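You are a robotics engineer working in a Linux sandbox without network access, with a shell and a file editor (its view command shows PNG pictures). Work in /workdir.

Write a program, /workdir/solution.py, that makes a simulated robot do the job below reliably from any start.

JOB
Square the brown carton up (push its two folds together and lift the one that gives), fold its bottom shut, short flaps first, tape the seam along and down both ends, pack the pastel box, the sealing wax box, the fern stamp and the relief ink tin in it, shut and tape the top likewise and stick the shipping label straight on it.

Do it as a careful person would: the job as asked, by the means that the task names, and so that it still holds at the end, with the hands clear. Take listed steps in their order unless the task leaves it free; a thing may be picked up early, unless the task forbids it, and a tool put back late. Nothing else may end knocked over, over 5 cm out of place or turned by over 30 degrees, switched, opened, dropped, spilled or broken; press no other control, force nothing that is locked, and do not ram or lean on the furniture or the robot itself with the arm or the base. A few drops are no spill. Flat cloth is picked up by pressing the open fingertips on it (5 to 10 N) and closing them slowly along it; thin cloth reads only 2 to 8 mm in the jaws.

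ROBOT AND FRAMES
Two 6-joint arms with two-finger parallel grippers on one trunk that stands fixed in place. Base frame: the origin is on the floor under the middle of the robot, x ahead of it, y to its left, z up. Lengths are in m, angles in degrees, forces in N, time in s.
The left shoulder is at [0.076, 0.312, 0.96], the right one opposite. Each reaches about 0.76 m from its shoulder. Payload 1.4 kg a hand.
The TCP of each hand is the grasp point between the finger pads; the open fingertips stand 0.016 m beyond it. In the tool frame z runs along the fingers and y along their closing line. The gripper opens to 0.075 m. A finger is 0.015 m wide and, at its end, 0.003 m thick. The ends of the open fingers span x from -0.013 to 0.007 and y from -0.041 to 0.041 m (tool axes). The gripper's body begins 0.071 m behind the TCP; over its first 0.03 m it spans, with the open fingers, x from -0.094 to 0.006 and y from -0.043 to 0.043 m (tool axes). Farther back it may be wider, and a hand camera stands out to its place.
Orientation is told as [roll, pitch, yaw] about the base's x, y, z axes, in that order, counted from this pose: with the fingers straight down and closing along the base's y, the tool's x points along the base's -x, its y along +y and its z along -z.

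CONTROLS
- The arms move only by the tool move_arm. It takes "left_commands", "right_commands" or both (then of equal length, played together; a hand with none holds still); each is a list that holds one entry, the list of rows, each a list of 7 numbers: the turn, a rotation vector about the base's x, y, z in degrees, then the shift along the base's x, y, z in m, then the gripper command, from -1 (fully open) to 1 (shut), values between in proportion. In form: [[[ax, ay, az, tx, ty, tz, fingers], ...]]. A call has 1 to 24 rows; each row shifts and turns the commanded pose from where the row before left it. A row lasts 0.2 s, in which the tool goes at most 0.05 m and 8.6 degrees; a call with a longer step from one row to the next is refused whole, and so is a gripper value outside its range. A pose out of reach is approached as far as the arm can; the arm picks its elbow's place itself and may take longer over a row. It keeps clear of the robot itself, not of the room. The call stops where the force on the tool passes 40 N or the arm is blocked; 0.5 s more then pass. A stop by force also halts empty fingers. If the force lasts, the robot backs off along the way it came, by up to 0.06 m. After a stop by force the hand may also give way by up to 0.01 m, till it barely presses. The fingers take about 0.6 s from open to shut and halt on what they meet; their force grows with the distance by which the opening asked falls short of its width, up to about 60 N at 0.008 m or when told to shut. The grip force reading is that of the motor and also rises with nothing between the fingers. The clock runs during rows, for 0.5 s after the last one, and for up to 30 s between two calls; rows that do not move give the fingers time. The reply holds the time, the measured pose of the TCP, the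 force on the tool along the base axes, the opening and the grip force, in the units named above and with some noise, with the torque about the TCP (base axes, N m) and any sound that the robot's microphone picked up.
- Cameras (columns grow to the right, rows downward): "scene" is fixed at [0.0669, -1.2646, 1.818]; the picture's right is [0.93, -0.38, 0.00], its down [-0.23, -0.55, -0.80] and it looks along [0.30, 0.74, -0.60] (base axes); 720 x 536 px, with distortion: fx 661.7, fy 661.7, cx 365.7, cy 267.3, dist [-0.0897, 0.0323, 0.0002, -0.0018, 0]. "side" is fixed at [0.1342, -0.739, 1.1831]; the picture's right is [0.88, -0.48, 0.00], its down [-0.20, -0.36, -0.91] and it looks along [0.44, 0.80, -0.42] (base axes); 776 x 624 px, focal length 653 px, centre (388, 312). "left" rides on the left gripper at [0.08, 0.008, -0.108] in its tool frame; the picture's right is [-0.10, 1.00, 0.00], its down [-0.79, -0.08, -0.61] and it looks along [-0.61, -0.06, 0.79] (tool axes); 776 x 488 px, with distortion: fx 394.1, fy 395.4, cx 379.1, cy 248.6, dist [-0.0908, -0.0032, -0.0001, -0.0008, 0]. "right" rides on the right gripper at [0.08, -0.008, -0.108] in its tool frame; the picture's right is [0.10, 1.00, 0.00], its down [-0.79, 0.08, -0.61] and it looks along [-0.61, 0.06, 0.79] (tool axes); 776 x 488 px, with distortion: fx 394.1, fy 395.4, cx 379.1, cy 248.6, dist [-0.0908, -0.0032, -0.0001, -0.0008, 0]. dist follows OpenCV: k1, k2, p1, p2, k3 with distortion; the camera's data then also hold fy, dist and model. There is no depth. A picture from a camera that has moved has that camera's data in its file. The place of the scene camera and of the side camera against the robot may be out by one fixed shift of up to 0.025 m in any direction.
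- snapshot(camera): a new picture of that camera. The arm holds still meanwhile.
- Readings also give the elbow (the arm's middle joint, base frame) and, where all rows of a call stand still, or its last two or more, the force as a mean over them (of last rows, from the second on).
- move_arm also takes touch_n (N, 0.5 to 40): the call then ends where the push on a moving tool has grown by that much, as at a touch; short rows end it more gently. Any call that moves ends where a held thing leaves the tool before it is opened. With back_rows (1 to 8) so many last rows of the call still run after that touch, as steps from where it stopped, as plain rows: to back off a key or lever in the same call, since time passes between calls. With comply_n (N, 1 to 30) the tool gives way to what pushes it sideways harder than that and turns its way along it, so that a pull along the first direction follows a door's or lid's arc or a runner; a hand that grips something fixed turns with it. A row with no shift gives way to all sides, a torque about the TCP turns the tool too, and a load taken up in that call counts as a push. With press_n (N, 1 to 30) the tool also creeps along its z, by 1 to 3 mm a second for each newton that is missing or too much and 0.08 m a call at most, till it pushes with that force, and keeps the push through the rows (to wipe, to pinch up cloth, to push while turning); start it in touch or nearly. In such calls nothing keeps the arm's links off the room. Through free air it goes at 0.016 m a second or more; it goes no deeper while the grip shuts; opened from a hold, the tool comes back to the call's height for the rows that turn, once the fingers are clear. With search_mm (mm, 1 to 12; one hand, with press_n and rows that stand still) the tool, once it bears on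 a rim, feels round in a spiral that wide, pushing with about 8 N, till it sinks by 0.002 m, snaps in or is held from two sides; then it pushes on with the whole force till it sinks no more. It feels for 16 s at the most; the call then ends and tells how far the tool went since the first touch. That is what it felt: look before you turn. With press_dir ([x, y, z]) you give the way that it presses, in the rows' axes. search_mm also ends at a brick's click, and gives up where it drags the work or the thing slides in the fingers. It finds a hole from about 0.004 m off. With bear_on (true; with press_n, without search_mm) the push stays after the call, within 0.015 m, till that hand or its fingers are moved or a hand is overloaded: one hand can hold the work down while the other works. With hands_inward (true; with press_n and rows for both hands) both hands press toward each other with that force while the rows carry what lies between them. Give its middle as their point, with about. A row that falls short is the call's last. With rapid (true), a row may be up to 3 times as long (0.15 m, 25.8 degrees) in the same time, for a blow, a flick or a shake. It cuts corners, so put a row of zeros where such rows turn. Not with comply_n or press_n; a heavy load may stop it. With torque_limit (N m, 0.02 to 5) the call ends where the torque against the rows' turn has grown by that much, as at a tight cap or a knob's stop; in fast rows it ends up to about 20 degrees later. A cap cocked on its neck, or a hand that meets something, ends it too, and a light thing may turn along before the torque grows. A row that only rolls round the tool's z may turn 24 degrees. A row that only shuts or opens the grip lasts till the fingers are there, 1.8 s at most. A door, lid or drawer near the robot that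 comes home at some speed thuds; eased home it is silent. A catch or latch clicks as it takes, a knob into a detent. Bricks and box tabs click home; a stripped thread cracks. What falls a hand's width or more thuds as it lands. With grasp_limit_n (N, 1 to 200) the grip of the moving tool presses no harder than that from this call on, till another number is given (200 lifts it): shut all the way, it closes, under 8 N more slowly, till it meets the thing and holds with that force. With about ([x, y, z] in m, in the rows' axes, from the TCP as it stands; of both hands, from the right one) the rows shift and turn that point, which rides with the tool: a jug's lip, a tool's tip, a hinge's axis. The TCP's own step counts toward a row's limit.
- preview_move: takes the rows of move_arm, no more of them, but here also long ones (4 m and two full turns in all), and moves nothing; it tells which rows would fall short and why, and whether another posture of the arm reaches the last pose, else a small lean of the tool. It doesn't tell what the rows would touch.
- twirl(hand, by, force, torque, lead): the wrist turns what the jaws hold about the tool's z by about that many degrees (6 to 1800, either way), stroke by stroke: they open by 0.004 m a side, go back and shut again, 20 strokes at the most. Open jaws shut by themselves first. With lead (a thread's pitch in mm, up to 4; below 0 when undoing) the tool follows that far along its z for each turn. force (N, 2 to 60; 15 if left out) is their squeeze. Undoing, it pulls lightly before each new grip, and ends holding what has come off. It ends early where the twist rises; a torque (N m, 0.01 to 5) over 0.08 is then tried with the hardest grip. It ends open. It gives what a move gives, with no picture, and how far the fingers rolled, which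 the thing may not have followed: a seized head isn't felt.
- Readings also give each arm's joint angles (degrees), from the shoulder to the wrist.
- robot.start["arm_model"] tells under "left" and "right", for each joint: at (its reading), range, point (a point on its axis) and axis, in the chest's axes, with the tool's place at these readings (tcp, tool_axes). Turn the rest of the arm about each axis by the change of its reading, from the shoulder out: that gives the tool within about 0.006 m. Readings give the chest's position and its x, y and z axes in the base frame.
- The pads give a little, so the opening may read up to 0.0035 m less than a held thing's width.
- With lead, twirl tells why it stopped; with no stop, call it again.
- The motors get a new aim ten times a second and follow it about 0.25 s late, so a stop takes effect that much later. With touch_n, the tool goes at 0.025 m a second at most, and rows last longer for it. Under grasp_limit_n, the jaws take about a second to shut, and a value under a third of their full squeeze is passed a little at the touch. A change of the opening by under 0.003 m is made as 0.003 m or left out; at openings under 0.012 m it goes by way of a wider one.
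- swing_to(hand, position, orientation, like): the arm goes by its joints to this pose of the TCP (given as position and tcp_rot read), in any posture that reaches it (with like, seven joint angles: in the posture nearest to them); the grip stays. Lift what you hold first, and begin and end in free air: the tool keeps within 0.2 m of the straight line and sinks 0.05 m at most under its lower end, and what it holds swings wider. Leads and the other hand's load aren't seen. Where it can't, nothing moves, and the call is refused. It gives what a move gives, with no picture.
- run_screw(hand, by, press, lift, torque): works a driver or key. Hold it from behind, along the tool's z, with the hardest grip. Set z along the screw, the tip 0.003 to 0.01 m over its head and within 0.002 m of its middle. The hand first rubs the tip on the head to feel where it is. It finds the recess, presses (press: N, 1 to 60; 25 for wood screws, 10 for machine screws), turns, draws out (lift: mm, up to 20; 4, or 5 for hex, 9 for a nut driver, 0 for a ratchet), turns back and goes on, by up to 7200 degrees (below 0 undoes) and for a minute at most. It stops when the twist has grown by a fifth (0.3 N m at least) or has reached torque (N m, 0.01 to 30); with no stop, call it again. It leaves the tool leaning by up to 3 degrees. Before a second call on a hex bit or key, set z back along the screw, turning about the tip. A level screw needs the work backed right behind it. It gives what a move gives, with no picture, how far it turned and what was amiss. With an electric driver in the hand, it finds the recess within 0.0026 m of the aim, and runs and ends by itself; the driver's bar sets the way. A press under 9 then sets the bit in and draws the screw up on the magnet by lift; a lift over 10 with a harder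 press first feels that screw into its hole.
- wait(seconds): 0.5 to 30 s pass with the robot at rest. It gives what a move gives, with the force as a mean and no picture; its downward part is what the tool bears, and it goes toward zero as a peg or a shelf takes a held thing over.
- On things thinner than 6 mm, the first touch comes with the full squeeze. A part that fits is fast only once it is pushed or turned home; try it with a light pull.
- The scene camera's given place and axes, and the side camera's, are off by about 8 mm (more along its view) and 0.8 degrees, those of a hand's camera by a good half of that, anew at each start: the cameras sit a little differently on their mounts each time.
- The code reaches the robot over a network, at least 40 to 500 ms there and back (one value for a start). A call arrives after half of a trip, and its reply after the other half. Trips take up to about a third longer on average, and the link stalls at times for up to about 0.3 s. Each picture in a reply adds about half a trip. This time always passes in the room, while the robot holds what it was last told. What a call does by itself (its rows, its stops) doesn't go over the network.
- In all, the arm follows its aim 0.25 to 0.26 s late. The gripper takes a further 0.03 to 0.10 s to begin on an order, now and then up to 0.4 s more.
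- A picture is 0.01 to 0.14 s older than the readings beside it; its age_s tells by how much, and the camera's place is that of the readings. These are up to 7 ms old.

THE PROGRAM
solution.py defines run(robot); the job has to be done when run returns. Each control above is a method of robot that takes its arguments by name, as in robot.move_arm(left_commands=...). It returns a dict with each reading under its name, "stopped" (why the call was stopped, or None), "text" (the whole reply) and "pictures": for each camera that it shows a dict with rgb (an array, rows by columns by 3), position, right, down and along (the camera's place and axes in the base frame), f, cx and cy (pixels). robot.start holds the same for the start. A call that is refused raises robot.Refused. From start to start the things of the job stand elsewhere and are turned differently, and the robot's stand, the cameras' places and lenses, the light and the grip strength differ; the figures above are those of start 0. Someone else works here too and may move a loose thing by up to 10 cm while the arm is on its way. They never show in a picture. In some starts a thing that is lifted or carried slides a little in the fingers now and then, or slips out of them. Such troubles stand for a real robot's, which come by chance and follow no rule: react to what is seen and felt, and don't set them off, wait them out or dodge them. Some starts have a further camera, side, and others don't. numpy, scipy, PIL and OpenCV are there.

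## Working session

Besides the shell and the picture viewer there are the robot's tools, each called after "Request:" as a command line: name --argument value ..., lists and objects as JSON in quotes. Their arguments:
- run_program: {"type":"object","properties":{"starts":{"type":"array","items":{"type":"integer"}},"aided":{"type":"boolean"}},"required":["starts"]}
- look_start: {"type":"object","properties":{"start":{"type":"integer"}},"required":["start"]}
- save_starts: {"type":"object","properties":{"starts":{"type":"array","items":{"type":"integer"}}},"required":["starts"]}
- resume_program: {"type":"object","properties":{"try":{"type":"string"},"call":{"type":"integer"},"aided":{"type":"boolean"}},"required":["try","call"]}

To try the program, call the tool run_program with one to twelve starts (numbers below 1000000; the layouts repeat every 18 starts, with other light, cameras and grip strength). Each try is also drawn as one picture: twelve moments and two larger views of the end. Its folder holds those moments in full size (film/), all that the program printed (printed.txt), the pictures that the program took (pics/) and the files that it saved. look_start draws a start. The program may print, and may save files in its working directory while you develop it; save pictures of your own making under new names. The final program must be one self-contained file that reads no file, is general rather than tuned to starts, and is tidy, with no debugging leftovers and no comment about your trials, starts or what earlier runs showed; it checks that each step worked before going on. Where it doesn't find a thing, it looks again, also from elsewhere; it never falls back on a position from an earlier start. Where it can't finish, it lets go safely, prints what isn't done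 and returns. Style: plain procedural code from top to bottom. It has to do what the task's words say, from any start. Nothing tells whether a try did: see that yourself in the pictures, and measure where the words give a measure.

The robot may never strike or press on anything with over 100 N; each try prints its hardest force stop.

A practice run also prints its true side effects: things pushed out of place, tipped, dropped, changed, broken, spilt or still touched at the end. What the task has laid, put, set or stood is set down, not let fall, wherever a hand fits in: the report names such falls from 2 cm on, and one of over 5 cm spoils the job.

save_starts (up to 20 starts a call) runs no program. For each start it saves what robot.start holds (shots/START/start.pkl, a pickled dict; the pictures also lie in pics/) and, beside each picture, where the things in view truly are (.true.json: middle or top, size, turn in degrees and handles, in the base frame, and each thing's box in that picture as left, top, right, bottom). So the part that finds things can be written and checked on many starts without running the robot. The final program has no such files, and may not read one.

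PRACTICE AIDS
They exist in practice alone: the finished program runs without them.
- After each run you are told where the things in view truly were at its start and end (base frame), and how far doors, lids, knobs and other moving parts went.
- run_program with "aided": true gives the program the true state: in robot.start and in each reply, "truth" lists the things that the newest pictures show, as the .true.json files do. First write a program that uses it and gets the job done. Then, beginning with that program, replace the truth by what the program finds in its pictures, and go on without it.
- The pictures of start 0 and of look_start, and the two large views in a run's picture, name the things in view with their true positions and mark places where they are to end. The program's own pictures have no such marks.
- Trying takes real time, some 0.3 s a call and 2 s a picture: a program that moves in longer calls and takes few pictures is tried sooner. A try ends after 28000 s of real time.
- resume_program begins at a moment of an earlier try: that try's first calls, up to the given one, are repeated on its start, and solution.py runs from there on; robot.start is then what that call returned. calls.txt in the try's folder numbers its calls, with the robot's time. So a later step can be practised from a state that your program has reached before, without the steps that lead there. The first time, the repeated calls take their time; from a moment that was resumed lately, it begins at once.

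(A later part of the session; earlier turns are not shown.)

```bash
cd /workdir; cat p/5_carton.py
```

```text
# ---------------------------------------------------------------- making up the carton

FLAT = {"lying": True, "square": 2, "foot": 0, "flaps": np.zeros(4)}
LYING = {**FLAT, "square": 90}
STANDING = {"lying": False, "square": 90, "flaps": np.zeros(4)}
FOLD_LIFTER, FOLD_JAWS = axes(vector(0.1, sind(30), -cosd(30)), Y), 0.044
LEDGE = np.array([-0.121, 0.07, 0])  # where the lower layer of the flat carton juts out under the upper one


def placed(spot, moments):
    return [{hand: place(spot, pose) for hand, pose in moment.items()} for moment in moments]


def suits(spots, moments, width=0.03):
    """Scores of spots for moments that are given in their frame."""
    return rate(placed(spots, moments), surroundings(), TABLE_TOP, width)


def room(spots, overhang=0.015, **state):
    """Scores of spots as places for the carton in some state: clear of other things and firmly on the table."""
    P = at(spots[..., None, :], within(g.carton["spot"], carton_points(**state)))
    depth = within(g.table, P)[..., :2].min((-1, -2))
    return 400 * np.minimum(distance(P, surroundings()).min(-1) - 0.008, depth + overhang)


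def choose_spot(what, wish, turns, *scorers):
    """The spot that suits all scorers and lies nearest to a wish."""
    spots = options(np.arange(0.26, 0.56, 0.01), np.arange(-0.32, 0.17, 0.02), turns).T
    score = np.full(len(spots), 5.0)
    for scorer in scorers:
        score = np.minimum(score, scorer(spots))
        rank = score - 12 * norm((spots - wish) * [1, 1, 0.003])
        keep = np.argsort(-rank)[:max(60, (score > 0).sum())]
        spots, score, rank = spots[keep], score[keep], rank[keep]
    D.plan = score[0]
    log("   spot", what, spots[0], score[0])
    return best(spots, rank + 100 * (score > -4) - 50, what)


def drag_pose(hand, x, y, heading, lean, up=0):
    return with_point(vector(x, y * SIDE[hand], 0.008 + up), leaning(heading, lean), (0.006, 0, 0.016))


def drag(goal):
    """Slides the flat carton to a spot under the fingertips of both hands."""
    spots = np.linspace(g.carton["spot"], goal, 5)
    styles, poses = options((-0.08, 0, 0.07), (0.06, 0.09, 0.12), range(-90, 91, 10), range(15, 46, 5)), {}
    for hand in SIDE:
        x, y, heading, lean = styles
        score = suits(spots[::2, None], [{hand: drag_pose(hand, *styles, up)} for up in (0, 0.04)]).min(0)
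        aside = np.abs(heading + goal[2] - azimuth(origin(goal) - shoulder(hand)))
        style = best(styles.T, np.minimum(score, 6) + 4 - 0.05 * np.abs(lean - 25) - 0.015 * aside + 30 * (y - 0.12),
                     "slide the carton", -3)
        poses[hand] = partial(drag_pose, hand, *style)
    approach({hand: place(spots[0], poses[hand](0.06)) for hand in SIDE}, dict.fromkeys(SIDE, 0.03), 0.03)
    spots[0] = g.carton["spot"]
    act(**{hand: poses[hand](0.012) for hand in SIDE})
    settle(*SIDE, within=0.003)
    act(**{hand: (*poses[hand]()[:2], -6 * Z) for hand in SIDE}, rows=5)
    paths = {hand: [place(spot, poses[hand]())[:2] for spot in spots] for hand in SIDE}
    go(**{hand: [(*pose, 2.4 * unit(path[-1][0] - path[0][0]) - 6 * Z) for pose in path[1:]] + [path[-1]]
          for hand, path in paths.items()}, step=0.008, rows=3)
    g.carton["spot"] = goal
    act(**{hand: poses[hand](0.06) for hand in SIDE})
    locate_carton()


def act(left=None, right=None, **options):
    """Like go, for poses in the carton's frame."""
    def convert(path):
        return [convert(pose) for pose in path] if isinstance(path, list) else path and place(g.carton["spot"], path)

    go(convert(left), convert(right), **options)


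def approach(poses, jaws, leeway=0.015):
    """Takes hands to poses near the carton and sees that it is still there."""
    travel(**poses, jaws=jaws)
    if locate_carton() > leeway:
        raise Trouble("the carton has moved")


def fold_pose(angle, radius=0.133, up=0, push=ZERO):
    """The pad of the right hand's lower finger at the flat carton's right fold, with its wall raised by an angle."""
    low = np.interp(angle, (120, 150), (0.003, -0.0055))
    P = vector(-0.104, -0.035 - radius * cosd(angle), radius * sind(angle) - low + up)
    R = about(Y, 0.4 * np.clip(angle - 60, 0, 40)) @ FOLD_LIFTER
    return with_point(P, R, (0, -FOLD_JAWS / 2, 0.016), push)


def ledge_pose(spot, shift=ZERO, roll=0, push=0):
    """The left fingertips at the flat carton's ledge, rolled back to let the upper layer rise."""
    R = axes(vector(sind(20), np.interp(spot[..., 1], (-0.3, -0.2), (-0.45, -0.15)), -cosd(20)), X)
    return place(spot, with_point(LEDGE + shift, about(-Y, roll) @ R, (0.006, 0, 0.016), -push * Z))


def flat_spot():
    """Where the carton can be squared up."""
    def reach(spots):
        moments = [{"left": ledge_pose(spots, roll=roll), "right": place(spots, fold_pose(angle, radius))}
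                   for angle, radius, roll in ((2, 0.16, 0), (60, 0.133, 13))]
        return rate(moments + [{"right": place(spots, fold_pose(146))}], surroundings(), TABLE_TOP, 0.02)

    return choose_spot("square the carton up", g.carton["spot"], range(-45, 26, 5), partial(room, overhang=0.04, **FLAT),
                       lambda spots: 400 * (within(g.table, at(spots, LEDGE))[:, 0] - 0.022),
                       lambda spots: room(beside(spots, 0, SHORT + 0.058), 1, **{**FLAT, "square": 146}), reach)


def lay_ready():
    """Slides the flat carton to where it can be squared up, round what is in the way."""
    goal = flat_spot()
    for _ in range(7):
        spot = g.carton["spot"]
        if norm((goal - spot) * [1, 1, 0.003]) < 0.014:
            return
        ways = np.vstack([goal, (spot + goal) / 2 + options(*[np.arange(-3, 4) * 0.02] * 2, (-16, -8, 0, 8, 16)).T])
        legs = np.concatenate([np.linspace(spot, ways, 5), np.linspace(ways, goal, 5)])
        score = np.minimum(room(legs, 0.07, **FLAT), min(room(spot, 0.07, **FLAT), 0)).min(0)
        way = ways[np.argmax(score - 5 * norm((ways - goal) * [1, 1, 0.003]))]
        attempt(drag, spot + (way - spot) / max(1, norm((way - spot) * [1, 1, 0.004]) / 0.16))


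def square_up():
    """Holds the flat carton's lower layer, pushes the right fold toward the left one and lifts it over the top."""
    def holding(ahead, up, roll=0, push=0, aside=0):
        return ledge_pose(spot, vector(ahead, aside, level["left"] + up), roll, push)

    def lifting(angle, radius=0.133, up=0, push=ZERO):
        return place(flat(), fold_pose(angle, radius, level["right"] + up, push))

    def flat():
        return beside(g.carton["spot"], 0, SHORT * (cosd(g.carton["square"]) - 1))

    begun = g.carton["square"]
    if abs(begun - 90) < 22:
        return
    if begun < 10:
        lay_ready()
    spot, level, roll = flat(), dict.fromkeys(SIDE, 0), 13 * (begun > 10)
    first = (2, 0.158) if begun < 17 else (begun - 14, 0.133)
    approach({"left": holding(-0.016, 0.05, roll), "right": lifting(*first, 0.05)}, {"left": 0, "right": FOLD_JAWS})
    spot = flat()
    go(left=holding(-0.016, 0.012, roll), right=lifting(*first, 0.012))
    settle(*SIDE, within=0.003)
    go(left=holding(-0.016, 0, roll, 1.5), right=lifting(*first, 0, -1.5 * Z), step=0.004)
    level = {hand: np.clip(measured(hand)[0][2] - g.want[hand][0][2], -0.007, 0.007) for hand in SIDE}
    log("   level", level)
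    go(left=holding(-0.016, 0.006, roll), right=lifting(*first, 0.02), rows=2)
    for ahead in (-0.008, 0.002, 0.01):
        go(left=holding(ahead, 0.006, roll), step=0.003)
        settle("left")
    go(left=holding(0.012, -0.002, roll), step=0.002)
    ahead, aside, up = (measured("left")[0] - holding(0, 0, roll)[0]) @ about(Z, spot[2])
    log("   ledge", ahead, aside, up)
    go(left=holding(ahead, up - 0.006, roll, 10, aside), rows=5)
    g.carton["spot"] = beside(g.carton["spot"], 0.01, 0)
    locate_carton()
    go(right=lifting(*first, 0.001), step=0.006)
    settle("right")
    if begun < 17:
        go(right=[lifting(2, 0.134)] + [lifting(2, 0.134, push=3 * Y)] * 2, step=0.004, rows=2)
    for angles in ((6,), (14, 24), (40, 60, 80), (95, 110, 125)):
        angles = np.maximum(angles, begun)
        go(left=[holding(ahead, up - 0.006, min(13, 0.7 * angle), 10, aside) for angle in angles],
           right=[lifting(angle, push=np.interp(angle, (24, 60), (4, 1)) * Y) for angle in angles], step=0.008)
    go(left=holding(ahead - 0.005, up + 0.005, 13, 0, aside), rows=2)
    back_off("left", 0.07, TABLE_TOP + carton_solids(spot=beside(flat(), 0, SHORT + 0.058), square=146), lifting(146))
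    go(right=[lifting(angle, push=-2 * Z) for angle in (135, 146)], step=0.008)
    g.reply = g.robot.wait(seconds=3)
    go(right=[lifting(angle) for angle in (135, 120, 105, 90, 75)] + [lifting(75, up=0.04)], step=0.015)
    states = [{"spot": beside(flat(), 0, SHORT * (1 - cosd(angle))), "square": angle} for angle in (90, 65, 40, 18, 2)]
    g.carton.update(states[0])
    locate_carton("left", states=states)
    if abs(g.carton["square"] - 90) > 22:
        raise Trouble("the carton is not square")


def flap_pose(start, end, foot, square, heading, aside, droop, rise, share, lift=0, back=0):
    """The left hand on the upper long flap of the lying carton, which has gone a share of the way to standing."""
    spot = start + (end - start) * [share, share, min(1, 1.5 * share)]
    tipped = about(Y, 90 * share)
    P = vector(-0.106 - back, 0.7 * back - SHORT * cosd(square) - aside, 0.0718)
    height = foot * sind(90 * share) + (SHORT + CARD) * cosd(90 * share) + lift
    R = about(Y, droop * max(0, 1 - 4 * share) - rise * max(0, 4 * share - 3)) @ about(Z, -heading) @ axes(X, Z)
    return place(spot, (apply(tipped, P) + height * Z, tipped @ R))


def stand_up(goal):
    """Takes the lying carton by its upper long flap and stands it on its far end."""
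    foot = carton_level({**g.carton, **STANDING})
    styles = options((25, 35, 45, 55, 65), (-0.08, -0.06, -0.03, 0), (0, 6, 12, 18), (0, 6, 12))

    def pose(*args):
        return flap_pose(g.carton["spot"], goal, foot, g.carton["square"], *args)

    stations = (0, 0, 0.055), (0,), (0.5, 0.012), (0.75, 0.012), (1, 0.012), (1, 0, 0.05)
    score = rate([{"left": pose(*styles, *station)} for station in stations], surroundings() + TABLE_TOP)
    heading, aside, droop, rise = styles
    style = best(styles.T, np.minimum(score, 8) - 0.2 * (droop + rise) - 0.02 * np.abs(heading - 40) + 10 * aside,
                 "stand the carton up", -9)
    park("right")
    approach({"left": pose(*style, 0, 0, 0.055)}, {"left": 0.05})
    go(left=pose(*style, 0, 0, 0.045))
    settle("left", within=0.003)
    go(left=pose(*style, 0), step=0.015)
    go(jaws={"left": 0}, rows=4)
    go(left=[pose(*style, share, 0.012) for share in (0.1, 0.2, 0.33, 0.5, 0.66, 0.8, 0.9, 1)], step=0.025, turn=6)
    go(left=pose(*style, 1, -0.002), step=0.005)
    go(jaws={"left": 0.05}, rows=4)
    go(left=pose(*style, 1, 0, 0.05))
    lying = dict(g.carton)
    g.carton.update(lying=False, spot=goal)
    locate_carton("left", states=({}, lying))
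    if g.carton["lying"]:
        raise Trouble("the carton does not stand")


def clamp_pose(hand, P, lean, push=0, gap=0):
    """The pad of the open hand's outer finger on an end wall, abreast of a point of the carton's frame."""
    side = SIDE[hand]
    R = axes(vector(sind(lean), -0.65 * side, -cosd(lean)), Y)
    ahead = 1.2 * gap * (hand == "left" and lean > 60)  # keeps the camera off the trunk
    return with_point(P + vector(ahead, side * (LONG + CARD + gap), 0), R, (0, side * 0.0375, 0.016), -side * push * Y)


def transfer(stations):
    """Clamps the carton between both hands and takes it through stations: (spot, point in its frame, lean)."""
    def poses(spot, P, lean, push=0, gap=0, up=0):
        return {hand: place(spot, clamp_pose(hand, P + up * Z, lean, push, gap)) for hand in SIDE}

    start, end = stations()[0], stations()[-1]
    approach(poses(*start, 0, 0.025, 0.03), dict.fromkeys(SIDE, 0.075))
    start = stations()[0]
    go(**poses(*start, 0, 0.012))
    settle(*SIDE, within=0.003)
    go(**poses(*start, 2), step=0.004, rows=4)
    go(**poses(*start, 5), rows=4)
    for station in stations()[1:]:
        go(**poses(*station, 5), step=0.012, turn=4)
    go(**poses(*end, 5, 0, -0.004), rows=2)
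    go(**poses(*end), rows=4)
    go(**poses(*end, 0, 0.015, 0.01))
    go(**poses(*end, 0, 0.03, 0.05))


def lying_stations(goal):
    """The way of the hands that take the lying carton to another spot."""
    start, P = g.carton["spot"], vector(0, 0, 0.122)
    first = P - 0.05 * cosd(g.carton["square"]) * Y
    return [(start + share * (goal - start), first + lift * Z, 26)
            for share, lift in ((0, 0), (0.05, 0.008), (0.5, 0.01), (1, 0.008), (1, 0))]


def toppling_stations(goal):
    """The way of the hands that lay the standing carton down on its far wall."""
    start, edge = beside(g.carton["spot"], SHORT + CARD, 0), beside(goal, -TUBE, 0)
    held = vector(-0.1218, 0, TUBE + 0.028)
    return [(start + share * (edge - start), about(Y, angle) @ held + lift * Z, lean) for share, angle, lift, lean in (
        (0, 0, 0, 70), (0.05, 15, 0.004, 63), (0.3, 35, 0.012, 52), (0.65, 50, 0.012, 39), (1, 60, 0.01, 30),
        (1, 65, -0.002, 26), (1, 78, -0.002, 26), (1, 90, 0, 26))]


def lying_fit(spots):
    """Scores of spots as places from which the lying carton can be stood up."""
    styles, lying = options((30, 45, 60), (-0.08, -0.04), (5, 12), [0]), spots[:, None]
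    moments = [{"left": flap_pose(lying, lying, TUBE, 90, *styles, 0, 0, back)} for back in (0, 0.055)]
    return rate(moments, surroundings() + TABLE_TOP).max(1)


def lying_spot(stations, wish, **state):
    """Where the carton, taken along the given stations, can lie to be stood up."""
    def clamping(spots):
        moments = [{hand: place(spot, clamp_pose(hand, P, lean)) for hand in SIDE}
                   for spot, P, lean in stations(spots)[:1:-2]]
        return rate(moments, surroundings() + TABLE_TOP, width=0.075)

    return choose_spot("lay the carton down", wish, range(-50, 1, 5), partial(room, overhang=0.04, **state), clamping,
                       lying_fit)


def standing_spot(wish, foot, moments):
    """Where the carton can stand with its long walls across the way ahead, for moments in its frame."""
    return choose_spot("stand the carton", wish, range(-15, 16, 5), partial(room, **STANDING, foot=foot),
                       partial(suits, moments=moments))


def flap_push(hand, kind, level, square, angle, width=None, gap=0, up=0, push=0):
    """The outer finger's pad on a hand's short or long flap, folded by an angle: pose, contact, hinge, way out."""
    side = SIDE[hand]
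    if kind == "short":
        along = vector(sind(square), -cosd(square), 0)
        out = unit(Y + (np.cross(Z, along) - Y) * np.clip(1 - angle / 40, 0, 1))
        hinge = vector(0, side * (LONG + CARD / 2), level + SHORT_CREASE) + 0.012 * along
        along, lean = np.cross(out, Z), np.interp(angle, (20, 90), (42, 28))
        R = (about(Z, -side * np.interp(angle, (60, 115), (0, 50)))
             @ about(along, -side * np.interp(angle, (0, 60, 115), (8, 16, 4)))
             @ axes(along * sind(lean) - Z * cosd(lean), out))
    else:
        out, hinge = X, vector(side * (SHORT + CARD / 2), side * 0.008, level + LONG_CREASE)
        R = about(Y, np.interp(angle, (0, 50, 90), (8, 20, 12))) @ leaning(-90, 52)
        R = R if hand == "left" else about(Y, -28) @ leaning(-90, 0)
    out = side * out
    normal, width = out * cosd(angle) + Z * sind(angle), flap_jaws(kind, angle) if width is None else width
    point = vector(np.clip(-0.03 * normal @ R[:, 0], -0.012, 0.007), round(R[:, 1] @ out) * width / 2, 0.016)
    gap += CARD / 2 + 0.02 * max(0, R[:, 2] @ normal)
    P = hinge + (0.057 if kind == "short" else 0.059) * (Z * cosd(angle) - out * sind(angle)) + gap * normal + up * Z
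    return with_point(P, R, point, -push * normal), point, hinge, out


def flap_jaws(kind, angle):
    return np.interp(angle, *{"short": ((45, 65, 95), (0.05, 0.04, 0)), "long": ((10, 40, 60), (0.045, 0.03, 0))}[kind])


def folding_moments(kind, foot):
    level = BODY if foot else TUBE
    return [{hand: flap_push(hand, kind, level, 90, angle, up=up)[0] for hand in SIDE}
            for angle, up in ((0, 0.04), (0, 0), (60, 0), (150 if kind == "short" else 30, 0))]


def swing_flaps(kind, goal, seconds):
    """Folds both short or both long flaps in, following their give, and holds them till the creases have set."""
    level, square = carton_level(g.carton), g.carton["square"]
    jaws = {hand: flap_jaws(kind, 0) for hand in SIDE}
    begun = g.carton["flaps"][2:] if kind == "short" else g.carton["flaps"]
    angles = dict(zip(("right", "left"), (begun - 8) * (begun > 20)))

    def poses(angles, **options):
        return {hand: place(g.carton["spot"], flap_push(hand, kind, level, square, angles[hand], jaws[hand], **options)[0])
                for hand in SIDE}

    approach(poses(angles, gap=0.015, up=0.04), jaws)
    square = g.carton["square"]
    settle(*SIDE, within=0.003)
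    go(**poses(angles, gap=0.012), step=0.01)
    settle(*SIDE, within=0.003)
    go(**poses({hand: angles[hand] + 5 for hand in SIDE}, push=3), step=0.006)
    for _ in range(24):
        last, angles, pushes = angles, {}, {}
        for hand in SIDE:
            _, point, hinge, out = flap_push(hand, kind, level, square, last[hand], opening(hand))
            arm = within(g.carton["spot"], point_of(hand, point)) - hinge
            angles[hand] = np.degrees(np.arctan2(-arm @ out, arm[2])) + 2
            normal = about(Z, g.carton["spot"][2]) @ (out * cosd(angles[hand]) + Z * sind(angles[hand]))
            pushes[hand] = np.clip(-force(hand) @ normal, 2, 11)
        least = min(angles.values())
        log("      est", ints(angles.values()), ints(pushes.values()))
        if least > goal - 7 or least > 125 and all(angles[hand] < last[hand] + 1.5 for hand in SIDE):
            break
        stride = 11 if least < 40 else 16.5
        jaws, moves = {hand: flap_jaws(kind, least) for hand in SIDE}, {}
        for hand in SIDE:
            push = pushes[hand] * np.interp(angles[hand] - last[hand], (3, stride), (1.1, 0.85))
            moves[hand] = poses(dict.fromkeys(SIDE, min(goal, angles[hand] + stride, least + stride + 8)), push=push)[hand]
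        go(**moves, jaws=jaws, step=0.008, rows=2)
    else:
        raise Trouble("the flaps do not fold")
    if kind == "short":
        go(**poses({hand: angles[hand] + 6 for hand in SIDE}, push=max(pushes.values()) + 1.5), rows=2)
    g.reply = g.robot.wait(seconds=seconds)
    return poses


def fold_short_flaps():
    poses, inward = swing_flaps("short", 152, 15), dict.fromkeys(SIDE, 110)
    go(**poses(inward, up=0.045), step=0.02)
    go(**poses(inward, up=0.09))
    g.carton.update(square=90, flaps=np.r_[g.carton["flaps"][:2], 92, 92])
    locate_carton("left")


def fold_long_flaps():
    swing_flaps("long", 84, 8)
    ahead = about(Z, g.carton["spot"][2]) @ X
    go(**{hand: [(measured(hand)[0] + up * (Z + 0.2 * side * ahead), g.want[hand][1]) for up in (0.01, 0.07)]
          for hand, side in SIDE.items()}, step=0.015)
    states = [{"flaps": np.r_[longs, 90.0, 90]} for longs in ((48, 48), (0, 0), (0, 35), (35, 0))]
    g.carton.update(states[0])
    locate_carton("left", states=states)
    if min(g.carton["flaps"]) < 33:
        raise Trouble("the long flaps do not stay down")


def long_fold(side):
    """How far the near (-1) or the far (1) long flap is folded in, unless it stands about upright."""
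    angle = np.where(side > 0, g.carton["flaps"][1], g.carton["flaps"][0])
    return angle * (angle > 20)


def pinch_pose(spot, side, aside, lean, back=0, lift=0):
    """The left hand on the near or the far long flap of the standing carton."""
    folded = about(Y, -side * long_fold(side))
    R = folded @ leaning(-90, lean)
    P = vector(side * (SHORT + CARD / 2), aside, carton_level(g.carton) + LONG_CREASE + lift) + folded @ (0.055 * Z)
    return place(spot, (P - back * unit(R[..., 2] - folded @ Z), R))


def turn_to(goal):
    """Takes the standing carton by a long flap to another spot."""
    styles = options((1, -1), (-0.03, 0, 0.03), (20, 30, 40, 50))
    if norm((goal - g.carton["spot"]) * [1, 1, 0.003]) < 0.015:
        return
    spots = np.linspace(g.carton["spot"], goal, 3)
    score = rate([{"left": pinch_pose(spot, *styles, back)} for spot in spots for back in (0, 0.05)], surroundings())
    score = np.minimum(score, rate([{"left": pinch_pose(spots[0], *styles)}], carton_solids()[6:]) + 3)
    score -= 0.1 * long_fold(styles[0])
    style = best(styles.T, score - 30 * np.abs(styles[1]) - 0.05 * np.abs(styles[2] - 40), "turn the carton", -5)
    park("right")
    approach({"left": pinch_pose(spots[0], *style, 0.05)}, {"left": 0.04})
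    settle("left", within=0.003)
    spots = np.linspace(g.carton["spot"], goal, 5)
    go(left=pinch_pose(spots[0], *style), step=0.015)
    go(jaws={"left": 0}, rows=4)
    go(left=[pinch_pose(spot, *style, 0, 0.006) for spot in spots], step=0.02, turn=5)
    go(left=pinch_pose(goal, *style), rows=2)
    go(jaws={"left": 0.04}, rows=4)
    go(left=pinch_pose(goal, *style, 0.06))
    g.carton["spot"] = goal
    locate_carton("left")
```

```bash
cd /workdir; cat p/6_tape.py p/7_pack.py
```

```text
# ---------------------------------------------------------------- the tape gun

GUN_BALLS = np.array([(0.02, 0, 0, 0.02), (0.06, 0, 0, 0.02), (0.27, -0.005, 0, 0.038), (0.293, -0.03, 0, 0.016)]
                     + [(*(HUB + about(Z, turn) @ X * 0.026), 0.034) for turn in range(0, 360, 60)])
GUN_SLOPES = np.arange(40, 91, 5.0)


def gun_grip(slope, flip=1):
    """The hand on the gun's handle, in the gun's frame; flipped, the camera is on the side of the roll."""
    return vector(0.095 - 0.005 * flip, 0, -0.004), axes(vector(cosd(slope), 0, -sind(slope)), flip * Y)


TAPING_GRIP = gun_grip(80, -1)


def on_gun(spot, grip, up=0):
    return place(spot, (grip[0] + (GUN_HEIGHT + up) * Z, grip[1]))


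def note_gun(grip):
    """Takes note of how the right hand holds the gun, or with None that it is empty."""
    g.grip, g.load["right"], g.carried["right"] = grip, EMPTY, np.zeros((0, 4))
    if grip:
        p, R = grip
        g.load["right"] = 4.5, ([0.175, 0.015, 0] - p) @ R, (ROLLER - p) @ R
        g.carried["right"] = np.c_[(GUN_BALLS[:, :3] - p) @ R, GUN_BALLS[:, 3]]


def gun_reach(spots, grip):
    return rate([{"right": on_gun(spots, grip, up)} for up in (0, 0.06)], surroundings(["gun"]) + carton_solids(),
                TABLE_TOP, 0.06)


def take_gun(grip):
    """Closes the right hand on the gun's handle."""
    travel(right=on_gun(g.gun, grip, 0.075), jaws={"right": 0.06})
    settle("right", within=0.003)
    spot = fit_gun([shoot("right")], g.gun)
    if spot is None:
        g.gun = seek(find_gun, "right", beside(g.gun, *HUB[:2]), 0.13)
        raise Trouble("the gun has moved")
    g.gun = spot
    go(right=on_gun(spot, grip), step=0.015)
    settle("right")
    go(jaws={"right": 0}, rows=5, grasp_limit_n=200)
    holds("right", 0.016, 0.027)
    note_gun(grip)
    g.stand, g.gun = spot, None


def lay_gun(spot):
    """Sets the gun down at a spot that it is held over, and lets go."""
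    grip = g.grip
    go(right=on_gun(spot, grip, 0.02), step=0.02, turn=5)
    go(right=on_gun(spot, grip, -0.002), step=0.006)
    note_gun(None)
    g.gun = spot
    go(right=on_gun(spot, grip), rows=3)
    go(jaws={"right": 0.06}, rows=4)
    go(right=on_gun(spot, grip, 0.075), step=0.02)


def move_gun(goal):
    """Lays the gun down elsewhere."""
    score = gun_reach(np.linspace(g.gun, goal, 3)[:, None], gun_grip(GUN_SLOPES)).min(0)
    grip = gun_grip(best(GUN_SLOPES, score - 0.1 * np.abs(GUN_SLOPES - 70), "move the gun", -6))
    hub = beside(g.gun, *HUB[:2])
    take_gun(grip)
    go(right=[on_gun(beside(spot, *-HUB[:2]), grip, 0.025) for spot in np.linspace(hub, beside(goal, *HUB[:2]), 4)],
       step=0.015, turn=5)
    lay_gun(goal)
    g.gun = seek(find_gun, "right", beside(goal, *HUB[:2]), 0.1)
    if norm((g.gun - goal) * [1, 1, 0.002]) > 0.035:
        raise Trouble("the gun does not lie where it should")


def gun_stand():
    """A spot for the gun far to the right, where it can be gripped for taping."""
    hubs = options(np.arange(0.26, 0.6, 0.015), np.arange(-0.66, -0.2, 0.015), range(15, 100, 5)).T
    spots = beside(hubs, *-HUB[:2])
    P = at(spots[:, None], GUN_BALLS[2:, :3] + GUN_HEIGHT * Z)
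    score = 400 * np.minimum(within(g.table, P)[..., :2].min((1, 2)) - 0.035,
                             (distance(P, surroundings(["gun"]) + carton_solids()) - GUN_BALLS[2:, 3]).min(1) - 0.01)
    spots, P, score = spots[score > 0], P[score > 0], score[score > 0]
    score = np.minimum(score, gun_reach(spots, TAPING_GRIP) - 2)
    return best(spots, np.where(score > 0, 0.3 * np.minimum(score, 4) + 40 * (P @ [0.4, -1, 0]).min(1), -1),
                "lay the gun ready")


def roller_pose(level, along, up, slope, push=ZERO):
    """The hand that holds the gun's roller in the plane of the seam, with the handle at a slope."""
    R = np.c_[Y * cosd(slope) - Z * sind(slope), -Y * sind(slope) - Z * cosd(slope), -X]
    return vector(0, along, level + up) + R @ (g.grip[0] - ROLLER), R @ g.grip[1], push


def press_pose(level, x, y, heading, lean, push=ZERO, up=0):
    """The left fingertips on the shut top."""
    return with_point(vector(x, y, level + 0.0525 + up), leaning(heading, lean), (0.007, 0, 0.016), push)


def taping_spot(foot):
    """Where the long flaps can be folded and the seam be taped."""
    level = BODY if foot else TUBE

    def taping(spots):
        gun, g.gun = g.gun, None
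        note_gun(TAPING_GRIP)
        first, second = press_pose(level, 0, 0.04, -90, 48), press_pose(level, 0.053, 0.045, -146, 72)
        moments = [{"left": left, "right": roller_pose(level, *station)} for left, *station in (
            (first, -0.135, 0, 52), (first, -0.03, 0.063, 70), (second, 0.087, 0.063, 98), (second, 0.128, 0.037, 144),
            (second, 0.119, 0.002, 143), (second, 0.15, 0.1, 115))]
        score = suits(spots, moments, 0.02)
        note_gun(None)
        g.gun = gun
        return score

    toppling = [{hand: clamp_pose(hand, vector(-0.0483, 0, TUBE + 0.028), 70) for hand in SIDE}] * (not foot)
    return choose_spot("tape the carton", (0.46, -0.1, 50), range(20, 71, 5), partial(room, **STANDING, foot=foot),
                       partial(suits, moments=folding_moments("long", foot)), taping,
                       partial(suits, moments=toppling, width=0.075))


def ready_gun():
    if gun_reach(g.gun, TAPING_GRIP) < 1 or g.gun is g.home:
        move_gun(gun_stand())


def roll_shift():
    """How far ahead of its place the right camera sees the rim of the roll, with the gun held for taping."""
    picture, (p, R), shifts = shoot("right"), measured("right"), np.arange(0.017, -0.017, -0.0002)
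    P = vector(0.1354 + shifts[:, None], np.linspace(0.015, 0.025, 7), 0.0235)
    yellow = tint(seen(picture, p + (P - g.grip[0]) @ g.grip[1] @ R.T)[0].mean(1))[:, 1]
    log("   roll shift", 1000 * shifts[4 + (yellow[:-8] - yellow[8:]).argmax()], (yellow[:-8] - yellow[8:]).max())
    return shifts[4 + (yellow[:-8] - yellow[8:]).argmax()]


def stow_gun():
    """Lays the gun down where it was taken, or finds it if it has left the hand."""
    if g.grip and opening("right") < 0.012:
        under = np.r_[point_of("right", g.load["right"][1])[:2], g.stand[2]]
        note_gun(None)
        g.gun = seek(find_gun, "right", under, 0.13)
    elif g.grip:
        travel(right=on_gun(g.stand, g.grip, 0.11))
        lay_gun(g.stand)


def shut_flaps():
    """Presses both long flaps down with the left hand and keeps them there; tells the carton's level as felt."""
    level = carton_level(g.carton)

    def pose(angle, push, up=0):
        width = np.interp(angle, (45, 70), (0.07, 0.044))
        up += (SHORT + CARD / 2 - width / 2) * cosd(angle) / sind(angle)
        return {"left": place(g.carton["spot"], press_pose(level, 0, 0.04, -90, 48, -push * Z, up)), "jaws": {"left": width}}

    travel(**pose(45, 0, 0.035))
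    if locate_carton() > 0.015:
        raise Trouble("the carton has moved")
    settle("left", within=0.003)
    for angle, push in ((50, 2), (62, 5), (75, 8), (90, 10), (90, 13)):
        go(**pose(angle, push), step=0.008, rows=3)
    higher = measured("left")[0][2] - g.want["left"][0][2]
    if higher > 0.014:
        raise Trouble("the flaps do not shut")
    g.carton["flaps"] = np.full(4, 90.0)
    return level + min(higher, 0.004)


def run_tape(left_level):
    """Runs the gun up the right wall, along the seam and down the left wall, while the left hand holds the top.

    Tells whether the tape was heard to unroll on both walls, and not to part between them.
    """
    level, bias, felt = carton_level(g.carton), np.zeros(3), np.zeros(3)

    def roll(along, up, slope, onto=ZERO, push=0, feel=False, step=0.006, **options):
        p, R, F = roller_pose(level, along, up, slope, push * onto)
        act(right=(p + felt + bias, R, F), step=step, turn=5, **options)
        miss = vector(0, along, level + up) + felt - within(g.carton["spot"], point_of("right", g.load["right"][2]))
        log("      roller", ints(1000 * (vector(0, along, up) - miss)), true_roller())
        bias[:] += 0.6 * (miss - onto * (miss @ onto))
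        felt[:] -= feel * onto * (miss @ onto)

    seam, edge = partial(press_pose, left_level, 0, 0.04, -90, 48), partial(press_pose, left_level, 0.053, 0.045, -146, 72)
    p, R, _ = roller_pose(level, -0.155, 0.04, 56)
    travel(right=place(g.carton["spot"], (p - 0.02 * X, R)))
    roll(-0.14, 0, 52, step=0.015)
    if abs(roll_shift()) > 0.003:
        raise Trouble("the gun has slid in the fingers")
    roll(-0.135, 0, 52)
    g.heard = []
    roll(-0.119, 0, 52, Y, 2, step=0.004, left=seam(-14 * Z - 1.5 * Y))
    roll(-0.119, 0, 52, Y, 4.5, rows=3, left=seam(-15 * Z - 3 * Y))
    roll(-0.119, 0.018, 52, Y, 4.5)
    first, g.heard = g.heard, []
    roll(-0.119, 0.036, 52, Y, 4.5, True)
    roll(-0.122, 0.04, 52, Y, rows=3, left=seam(-12 * Z))
    for station in ((-0.128, 0.06, 58), (-0.116, 0.075, 64), (-0.09, 0.074, 70), (-0.088, 0.064, 70, -Z, 2),
                    (-0.086, 0.063, 70, -Z, 5, True), (-0.08, 0.063, 70, -Z, 6, True), (-0.03, 0.063, 72, -Z, 6, True)):
        roll(*station)
    act(left=[seam(up=0.005), press_pose(left_level, 0.01, 0.05, -90, 52, up=0.03)])
    act(left=press_pose(left_level, 0.06, 0.05, -146, 72, up=0.03), jaws={"left": 0})
    act(left=edge(up=0.012))
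    settle("left", within=0.003)
    act(left=edge(-9 * Z), rows=4)
    roll(0.03, 0.063, 82, -Z, 6, True)
    roll(0.087, 0.063, 98, -Z, 6, True)
    roll(0.089, 0.065, 100, -Z, rows=3)
    for station in ((0.097, 0.074, 115), (0.116, 0.072, 132), (0.129, 0.056, 143), (0.128, 0.037, 144)):
        roll(*station)
    middle, g.heard = g.heard, []
    roll(0.119, 0.035, 144, -Y, 2, left=edge(Y - 13 * Z))
    roll(0.119, 0.033, 144, -Y, 4.5, rows=3, left=edge(2.5 * Y - 15 * Z))
    roll(0.119, 0.018, 144, -Y, 5)
    roll(0.119, 0.002, 143, -Y, 5, True)
    last = g.heard[:]
    roll(0.122, 0, 142, -Y, rows=3, left=edge(-11 * Z))
    for station in ((0.129, 0, 133), (0.131, 0, 125), (0.133, 0, 115), (0.15, 0, 115)):
        roll(*station)
    roll(0.15, 0.1, 115, step=0.015)
    act(left=edge(up=0.005), rows=3)
    back_off("left", 0.08, other=place(g.carton["spot"], roller_pose(level, 0.08, 0.115, 100)))
    roll(0, 0.13, 80, step=0.03)
    log("   heard", first, middle, last)
    return "rip" in first and "rip" in last and "snap" not in middle + last


def tape_seam():
    """Takes the gun, shuts the long flaps, tapes them and lays the gun down again."""
    ready_gun()
    take_gun(TAPING_GRIP)
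    note_gun((g.grip[0] - roll_shift() * X, g.grip[1]))
    go(right=on_gun(g.stand, g.grip, 0.12), step=0.02)
    roll_shift()
    whole = run_tape(shut_flaps())
    p, R, _ = roller_pose(carton_level(g.carton), -0.16, 0.11, 72)
    act(right=(p - 0.06 * X, R), step=0.03, turn=6)
    roll_shift()
    stow_gun()
    locate_carton("left", states=({}, {"flaps": np.array([48.0, 48, 90, 90])}))
    if not whole or min(g.carton["flaps"][:2]) < 75:
        raise Trouble("the tape does not hold the flaps from end to end")


# ---------------------------------------------------------------- packing

SLOTS = {"pastel box": (-0.035, 0.06, 0.056), "sealing wax box": (-0.035, -0.06, 0.056),
         "fern stamp": (-0.035, 0, 0.056), "relief ink tin": (-0.029, 0, 0.066)}  # of the hand, in the carton


def packing_pose(slot, up=0, lean=0):
    return np.add(slot, up * Z), about(X, 130 * slot[1]) @ leaning(0, lean)


def packing_spot():
    moments = [{"left": packing_pose(slot, up, lean)} for slot in SLOTS.values() for up, lean in ((0, 0), (0.06, 0), (0.17, 14))]
    return choose_spot("pack the carton", (0.41, 0, 0), range(-30, 16, 5), partial(room, **STANDING, foot=90),
                       partial(suits, moments=moments, width=0.06))


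def pack(name):
    """Lowers one of the goods into its place in the carton, with the camera outside over the near flap."""
    def pose(up):
        leans = np.arange(0, 40, 2.0)
        poses = place(g.carton["spot"], packing_pose(SLOTS[name], up, leans))
        i = np.argmax(np.minimum(ease("left", poses), 5))
        return poses[0][i], poses[1][i]

    pick("left", name, True)
    carry(pose(0.18))
    if locate_carton() > 0.02:
        go(left=pose(0.18))
    go(left=pose(0.17))
    settle("left", within=0.003)
    go(left=[pose(up) for up in (0.14, 0.1, 0.06, 0.025)], step=0.02)
    go(left=pose(0), step=0.008)
    log("   low", name, T(name)["centre"], T(name)["tilt"])
    let_go()
    go(left=[pose(up) for up in (0.06, 0.1, 0.15)], step=0.03)
    log("   in", name, within(g.carton["spot"], T(name)["centre"]), T(name)["tilt"])


# ---------------------------------------------------------------- the label

TOP = 2 * BODY


def label_pose(heading, roll, spot, ahead, height, pitch, push=0):
    """The left fingertips on the near end of the label, for a spot of its middle, tipped down by a pitch."""
    R = about(Y, pitch) @ leaning(heading, 90, roll)
    return place(spot, with_point(vector(ahead - 0.027, 0, height), R, push=push * Z))


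def label_spot():
    return beside(g.carton["spot"], -0.033, 0, -90)


def take_label():
    """Pinches the label's free end and peels it off the feeder by tipping the wrist."""
    def pose(ahead, up, pitch, push=0):
        return label_pose(*style, g.feeder, ahead, LABEL[2] + up, pitch, push)

    def choose():
        styles = options(range(-30, 31, 10), (90, -90))
        stations = [(g.feeder, ahead, LABEL[2] + up, pitch) for ahead, up, pitch in (
            (-0.045, 0.02, 20), (0, 0, 20), (0.002, 0.008, 52), (-0.004, 0.03, 48))]
        moments = [{"left": label_pose(*styles, *station)} for station in stations + [(label_spot(), 0, TOP + 0.012, 30)]]
        score = rate(moments, surroundings(["feeder"]) + TABLE_TOP, width=0.034)
        log("   label score", score)
        return best(styles.T, np.minimum(score, 3) - 0.1 * np.abs(styles[0]), "take the label", -9)

    park("right")
    look("left", grid(g.feeder, (0.06, 0.05), 0.02, LABEL[2]).reshape(-1, 3), 1, 0.2, 0.35)
    found = seek(partial(find_top, "label"), "left", g.feeder, 0.12)
    g.feeder = np.r_[found[:2], g.feeder[2] + wrap(found[2] - g.feeder[2], 180)]
    log("   label", g.feeder, T("shipping label"))
    style = choose()
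    travel(left=pose(-0.045, 0.02, 20), jaws={"left": 0.034})
    go(left=pose(-0.03, 0, 20))
    settle("left")
    go(left=pose(0, 0, 20), step=0.01)
    settle("left")
    go(jaws={"left": 0}, rows=4, grasp_limit_n=200)
    for station in ((0.002, 0.008, 52, 1), (0.002, 0.012, 56, 2), (0.004, 0.016, 60, 3)):
        go(left=pose(*station), turn=4, rows=3)
        log(T("shipping label"), T("label feeder"))
        if opening("left") < 0.0015:
            break
    else:
        raise Trouble("the label does not come off")
    g.label = style
    go(left=[pose(-0.004, 0.03, 48), pose(-0.025, 0.055, 38), pose(-0.06, 0.07, 28)], step=0.01)
    log(T("shipping label"), T("label feeder"))


def label_turn():
    """How far the label is turned in the left fingers, as the right camera sees it; None if it is not there."""
    (p, R), (flat, frame, _) = measured("left"), label_pose(*g.label, g.feeder, 0, LABEL[2], -5)
    picture = shoot("right")
    picture["pose"] = flat + frame @ R.T @ (picture["pose"][0] - p), frame @ R.T @ picture["pose"][1]
    found = find_top("label", [picture], g.feeder, (0.02, 0.02))
    log("   label turn", found, g.feeder)
    return None if found is None else wrap(found[2] - g.feeder[2], 180)


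def lay_label(spot, height):
    """Lays the label down, far end first, and draws the lower finger out from under it."""
    pose, g.label = partial(label_pose, *g.label, spot), None
    go(left=pose(0, height + 0.05, 30), step=0.02)
    settle("left")
    for up in (0.035, 0.02, 0.012):
        go(left=pose(0, height + up, 30), step=0.006)
        log(T("shipping label"))
    go(jaws={"left": 0.01}, rows=4)
    go(left=pose(-0.03, height + 0.012, 30), step=0.006)
    go(left=pose(-0.03, height + 0.07, 30))
    log(T("shipping label"), spot)


def return_label():
    if g.label is not None:
        travel(left=label_pose(*g.label, g.feeder, -0.03, LABEL[2] + 0.07, 30))
        lay_label(g.feeder, LABEL[2])


def stick_label():
    """Takes the label and lays it lengthwise on the carton's near top flap."""
    take_label()
    travel(left=label_pose(*g.label, label_spot(), 0, TOP + 0.08, 30))
    look("right", grid(label_spot(), (0.09, 0.05), 0.02, TOP + 0.03).reshape(-1, 3), 1, 0.25, 0.4)
    locate_carton()
    go(left=label_pose(*g.label, label_spot(), 0, TOP + 0.06, 30), step=0.02)
    g.label = g.label - (label_turn() or 0, 0)
    lay_label(label_spot(), TOP)


def rub_label():
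    """Rubs the label down with the fingertips, and sees that it lies straight."""
    def pose(x, y, heading, lean, up=0, push=0):
        return place(spot, with_point(vector(x, y, TOP + up), leaning(heading, lean), (0.007, 0, 0.016), -push * Z))

    park("left")
    spot = seek(partial(find_top, "label", base=TOP - LABEL[2]), "right", label_spot(), 0.1)
    askew = wrap(spot[2] - label_spot()[2], 180)
    spot[2] = label_spot()[2] + askew
    log("   stuck", spot, askew, T("shipping label"))
    hand = "right" if spot[1] < -0.06 else "left"
    if hand == "left":
        park("right")
    styles = options(range(-30, 101, 10), range(15, 51, 5))
    score = rate([{hand: pose(x, 0, *styles, up)} for x in (-0.04, 0.04) for up in (0, 0.03)], surroundings())
    style = best(styles.T, np.minimum(score, 6) - 0.05 * styles[1] - 0.01 * np.abs(styles[0]), "rub the label down", -9)
    travel(**{hand: pose(0.035, 0, *style, 0.03)}, jaws={hand: 0})
    settle(hand, within=0.003)
    for y in (0, 0.018, -0.018):
        go(**{hand: [pose(0.035, y, *style, 0.012), pose(0.035, y, *style)]}, step=0.012)
        go(**{hand: [pose(x, y, *style, 0, 5) for x in (0.035, -0.037)]}, step=0.008, rows=3)
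        go(**{hand: [pose(-0.037, y, *style, up) for up in (0, 0.02)]}, rows=2)
        log(T("shipping label"))
    back_off(hand)
    if abs(askew) > 8:
        print(f"The label lies askew by {abs(askew):.0f} degrees.")
```

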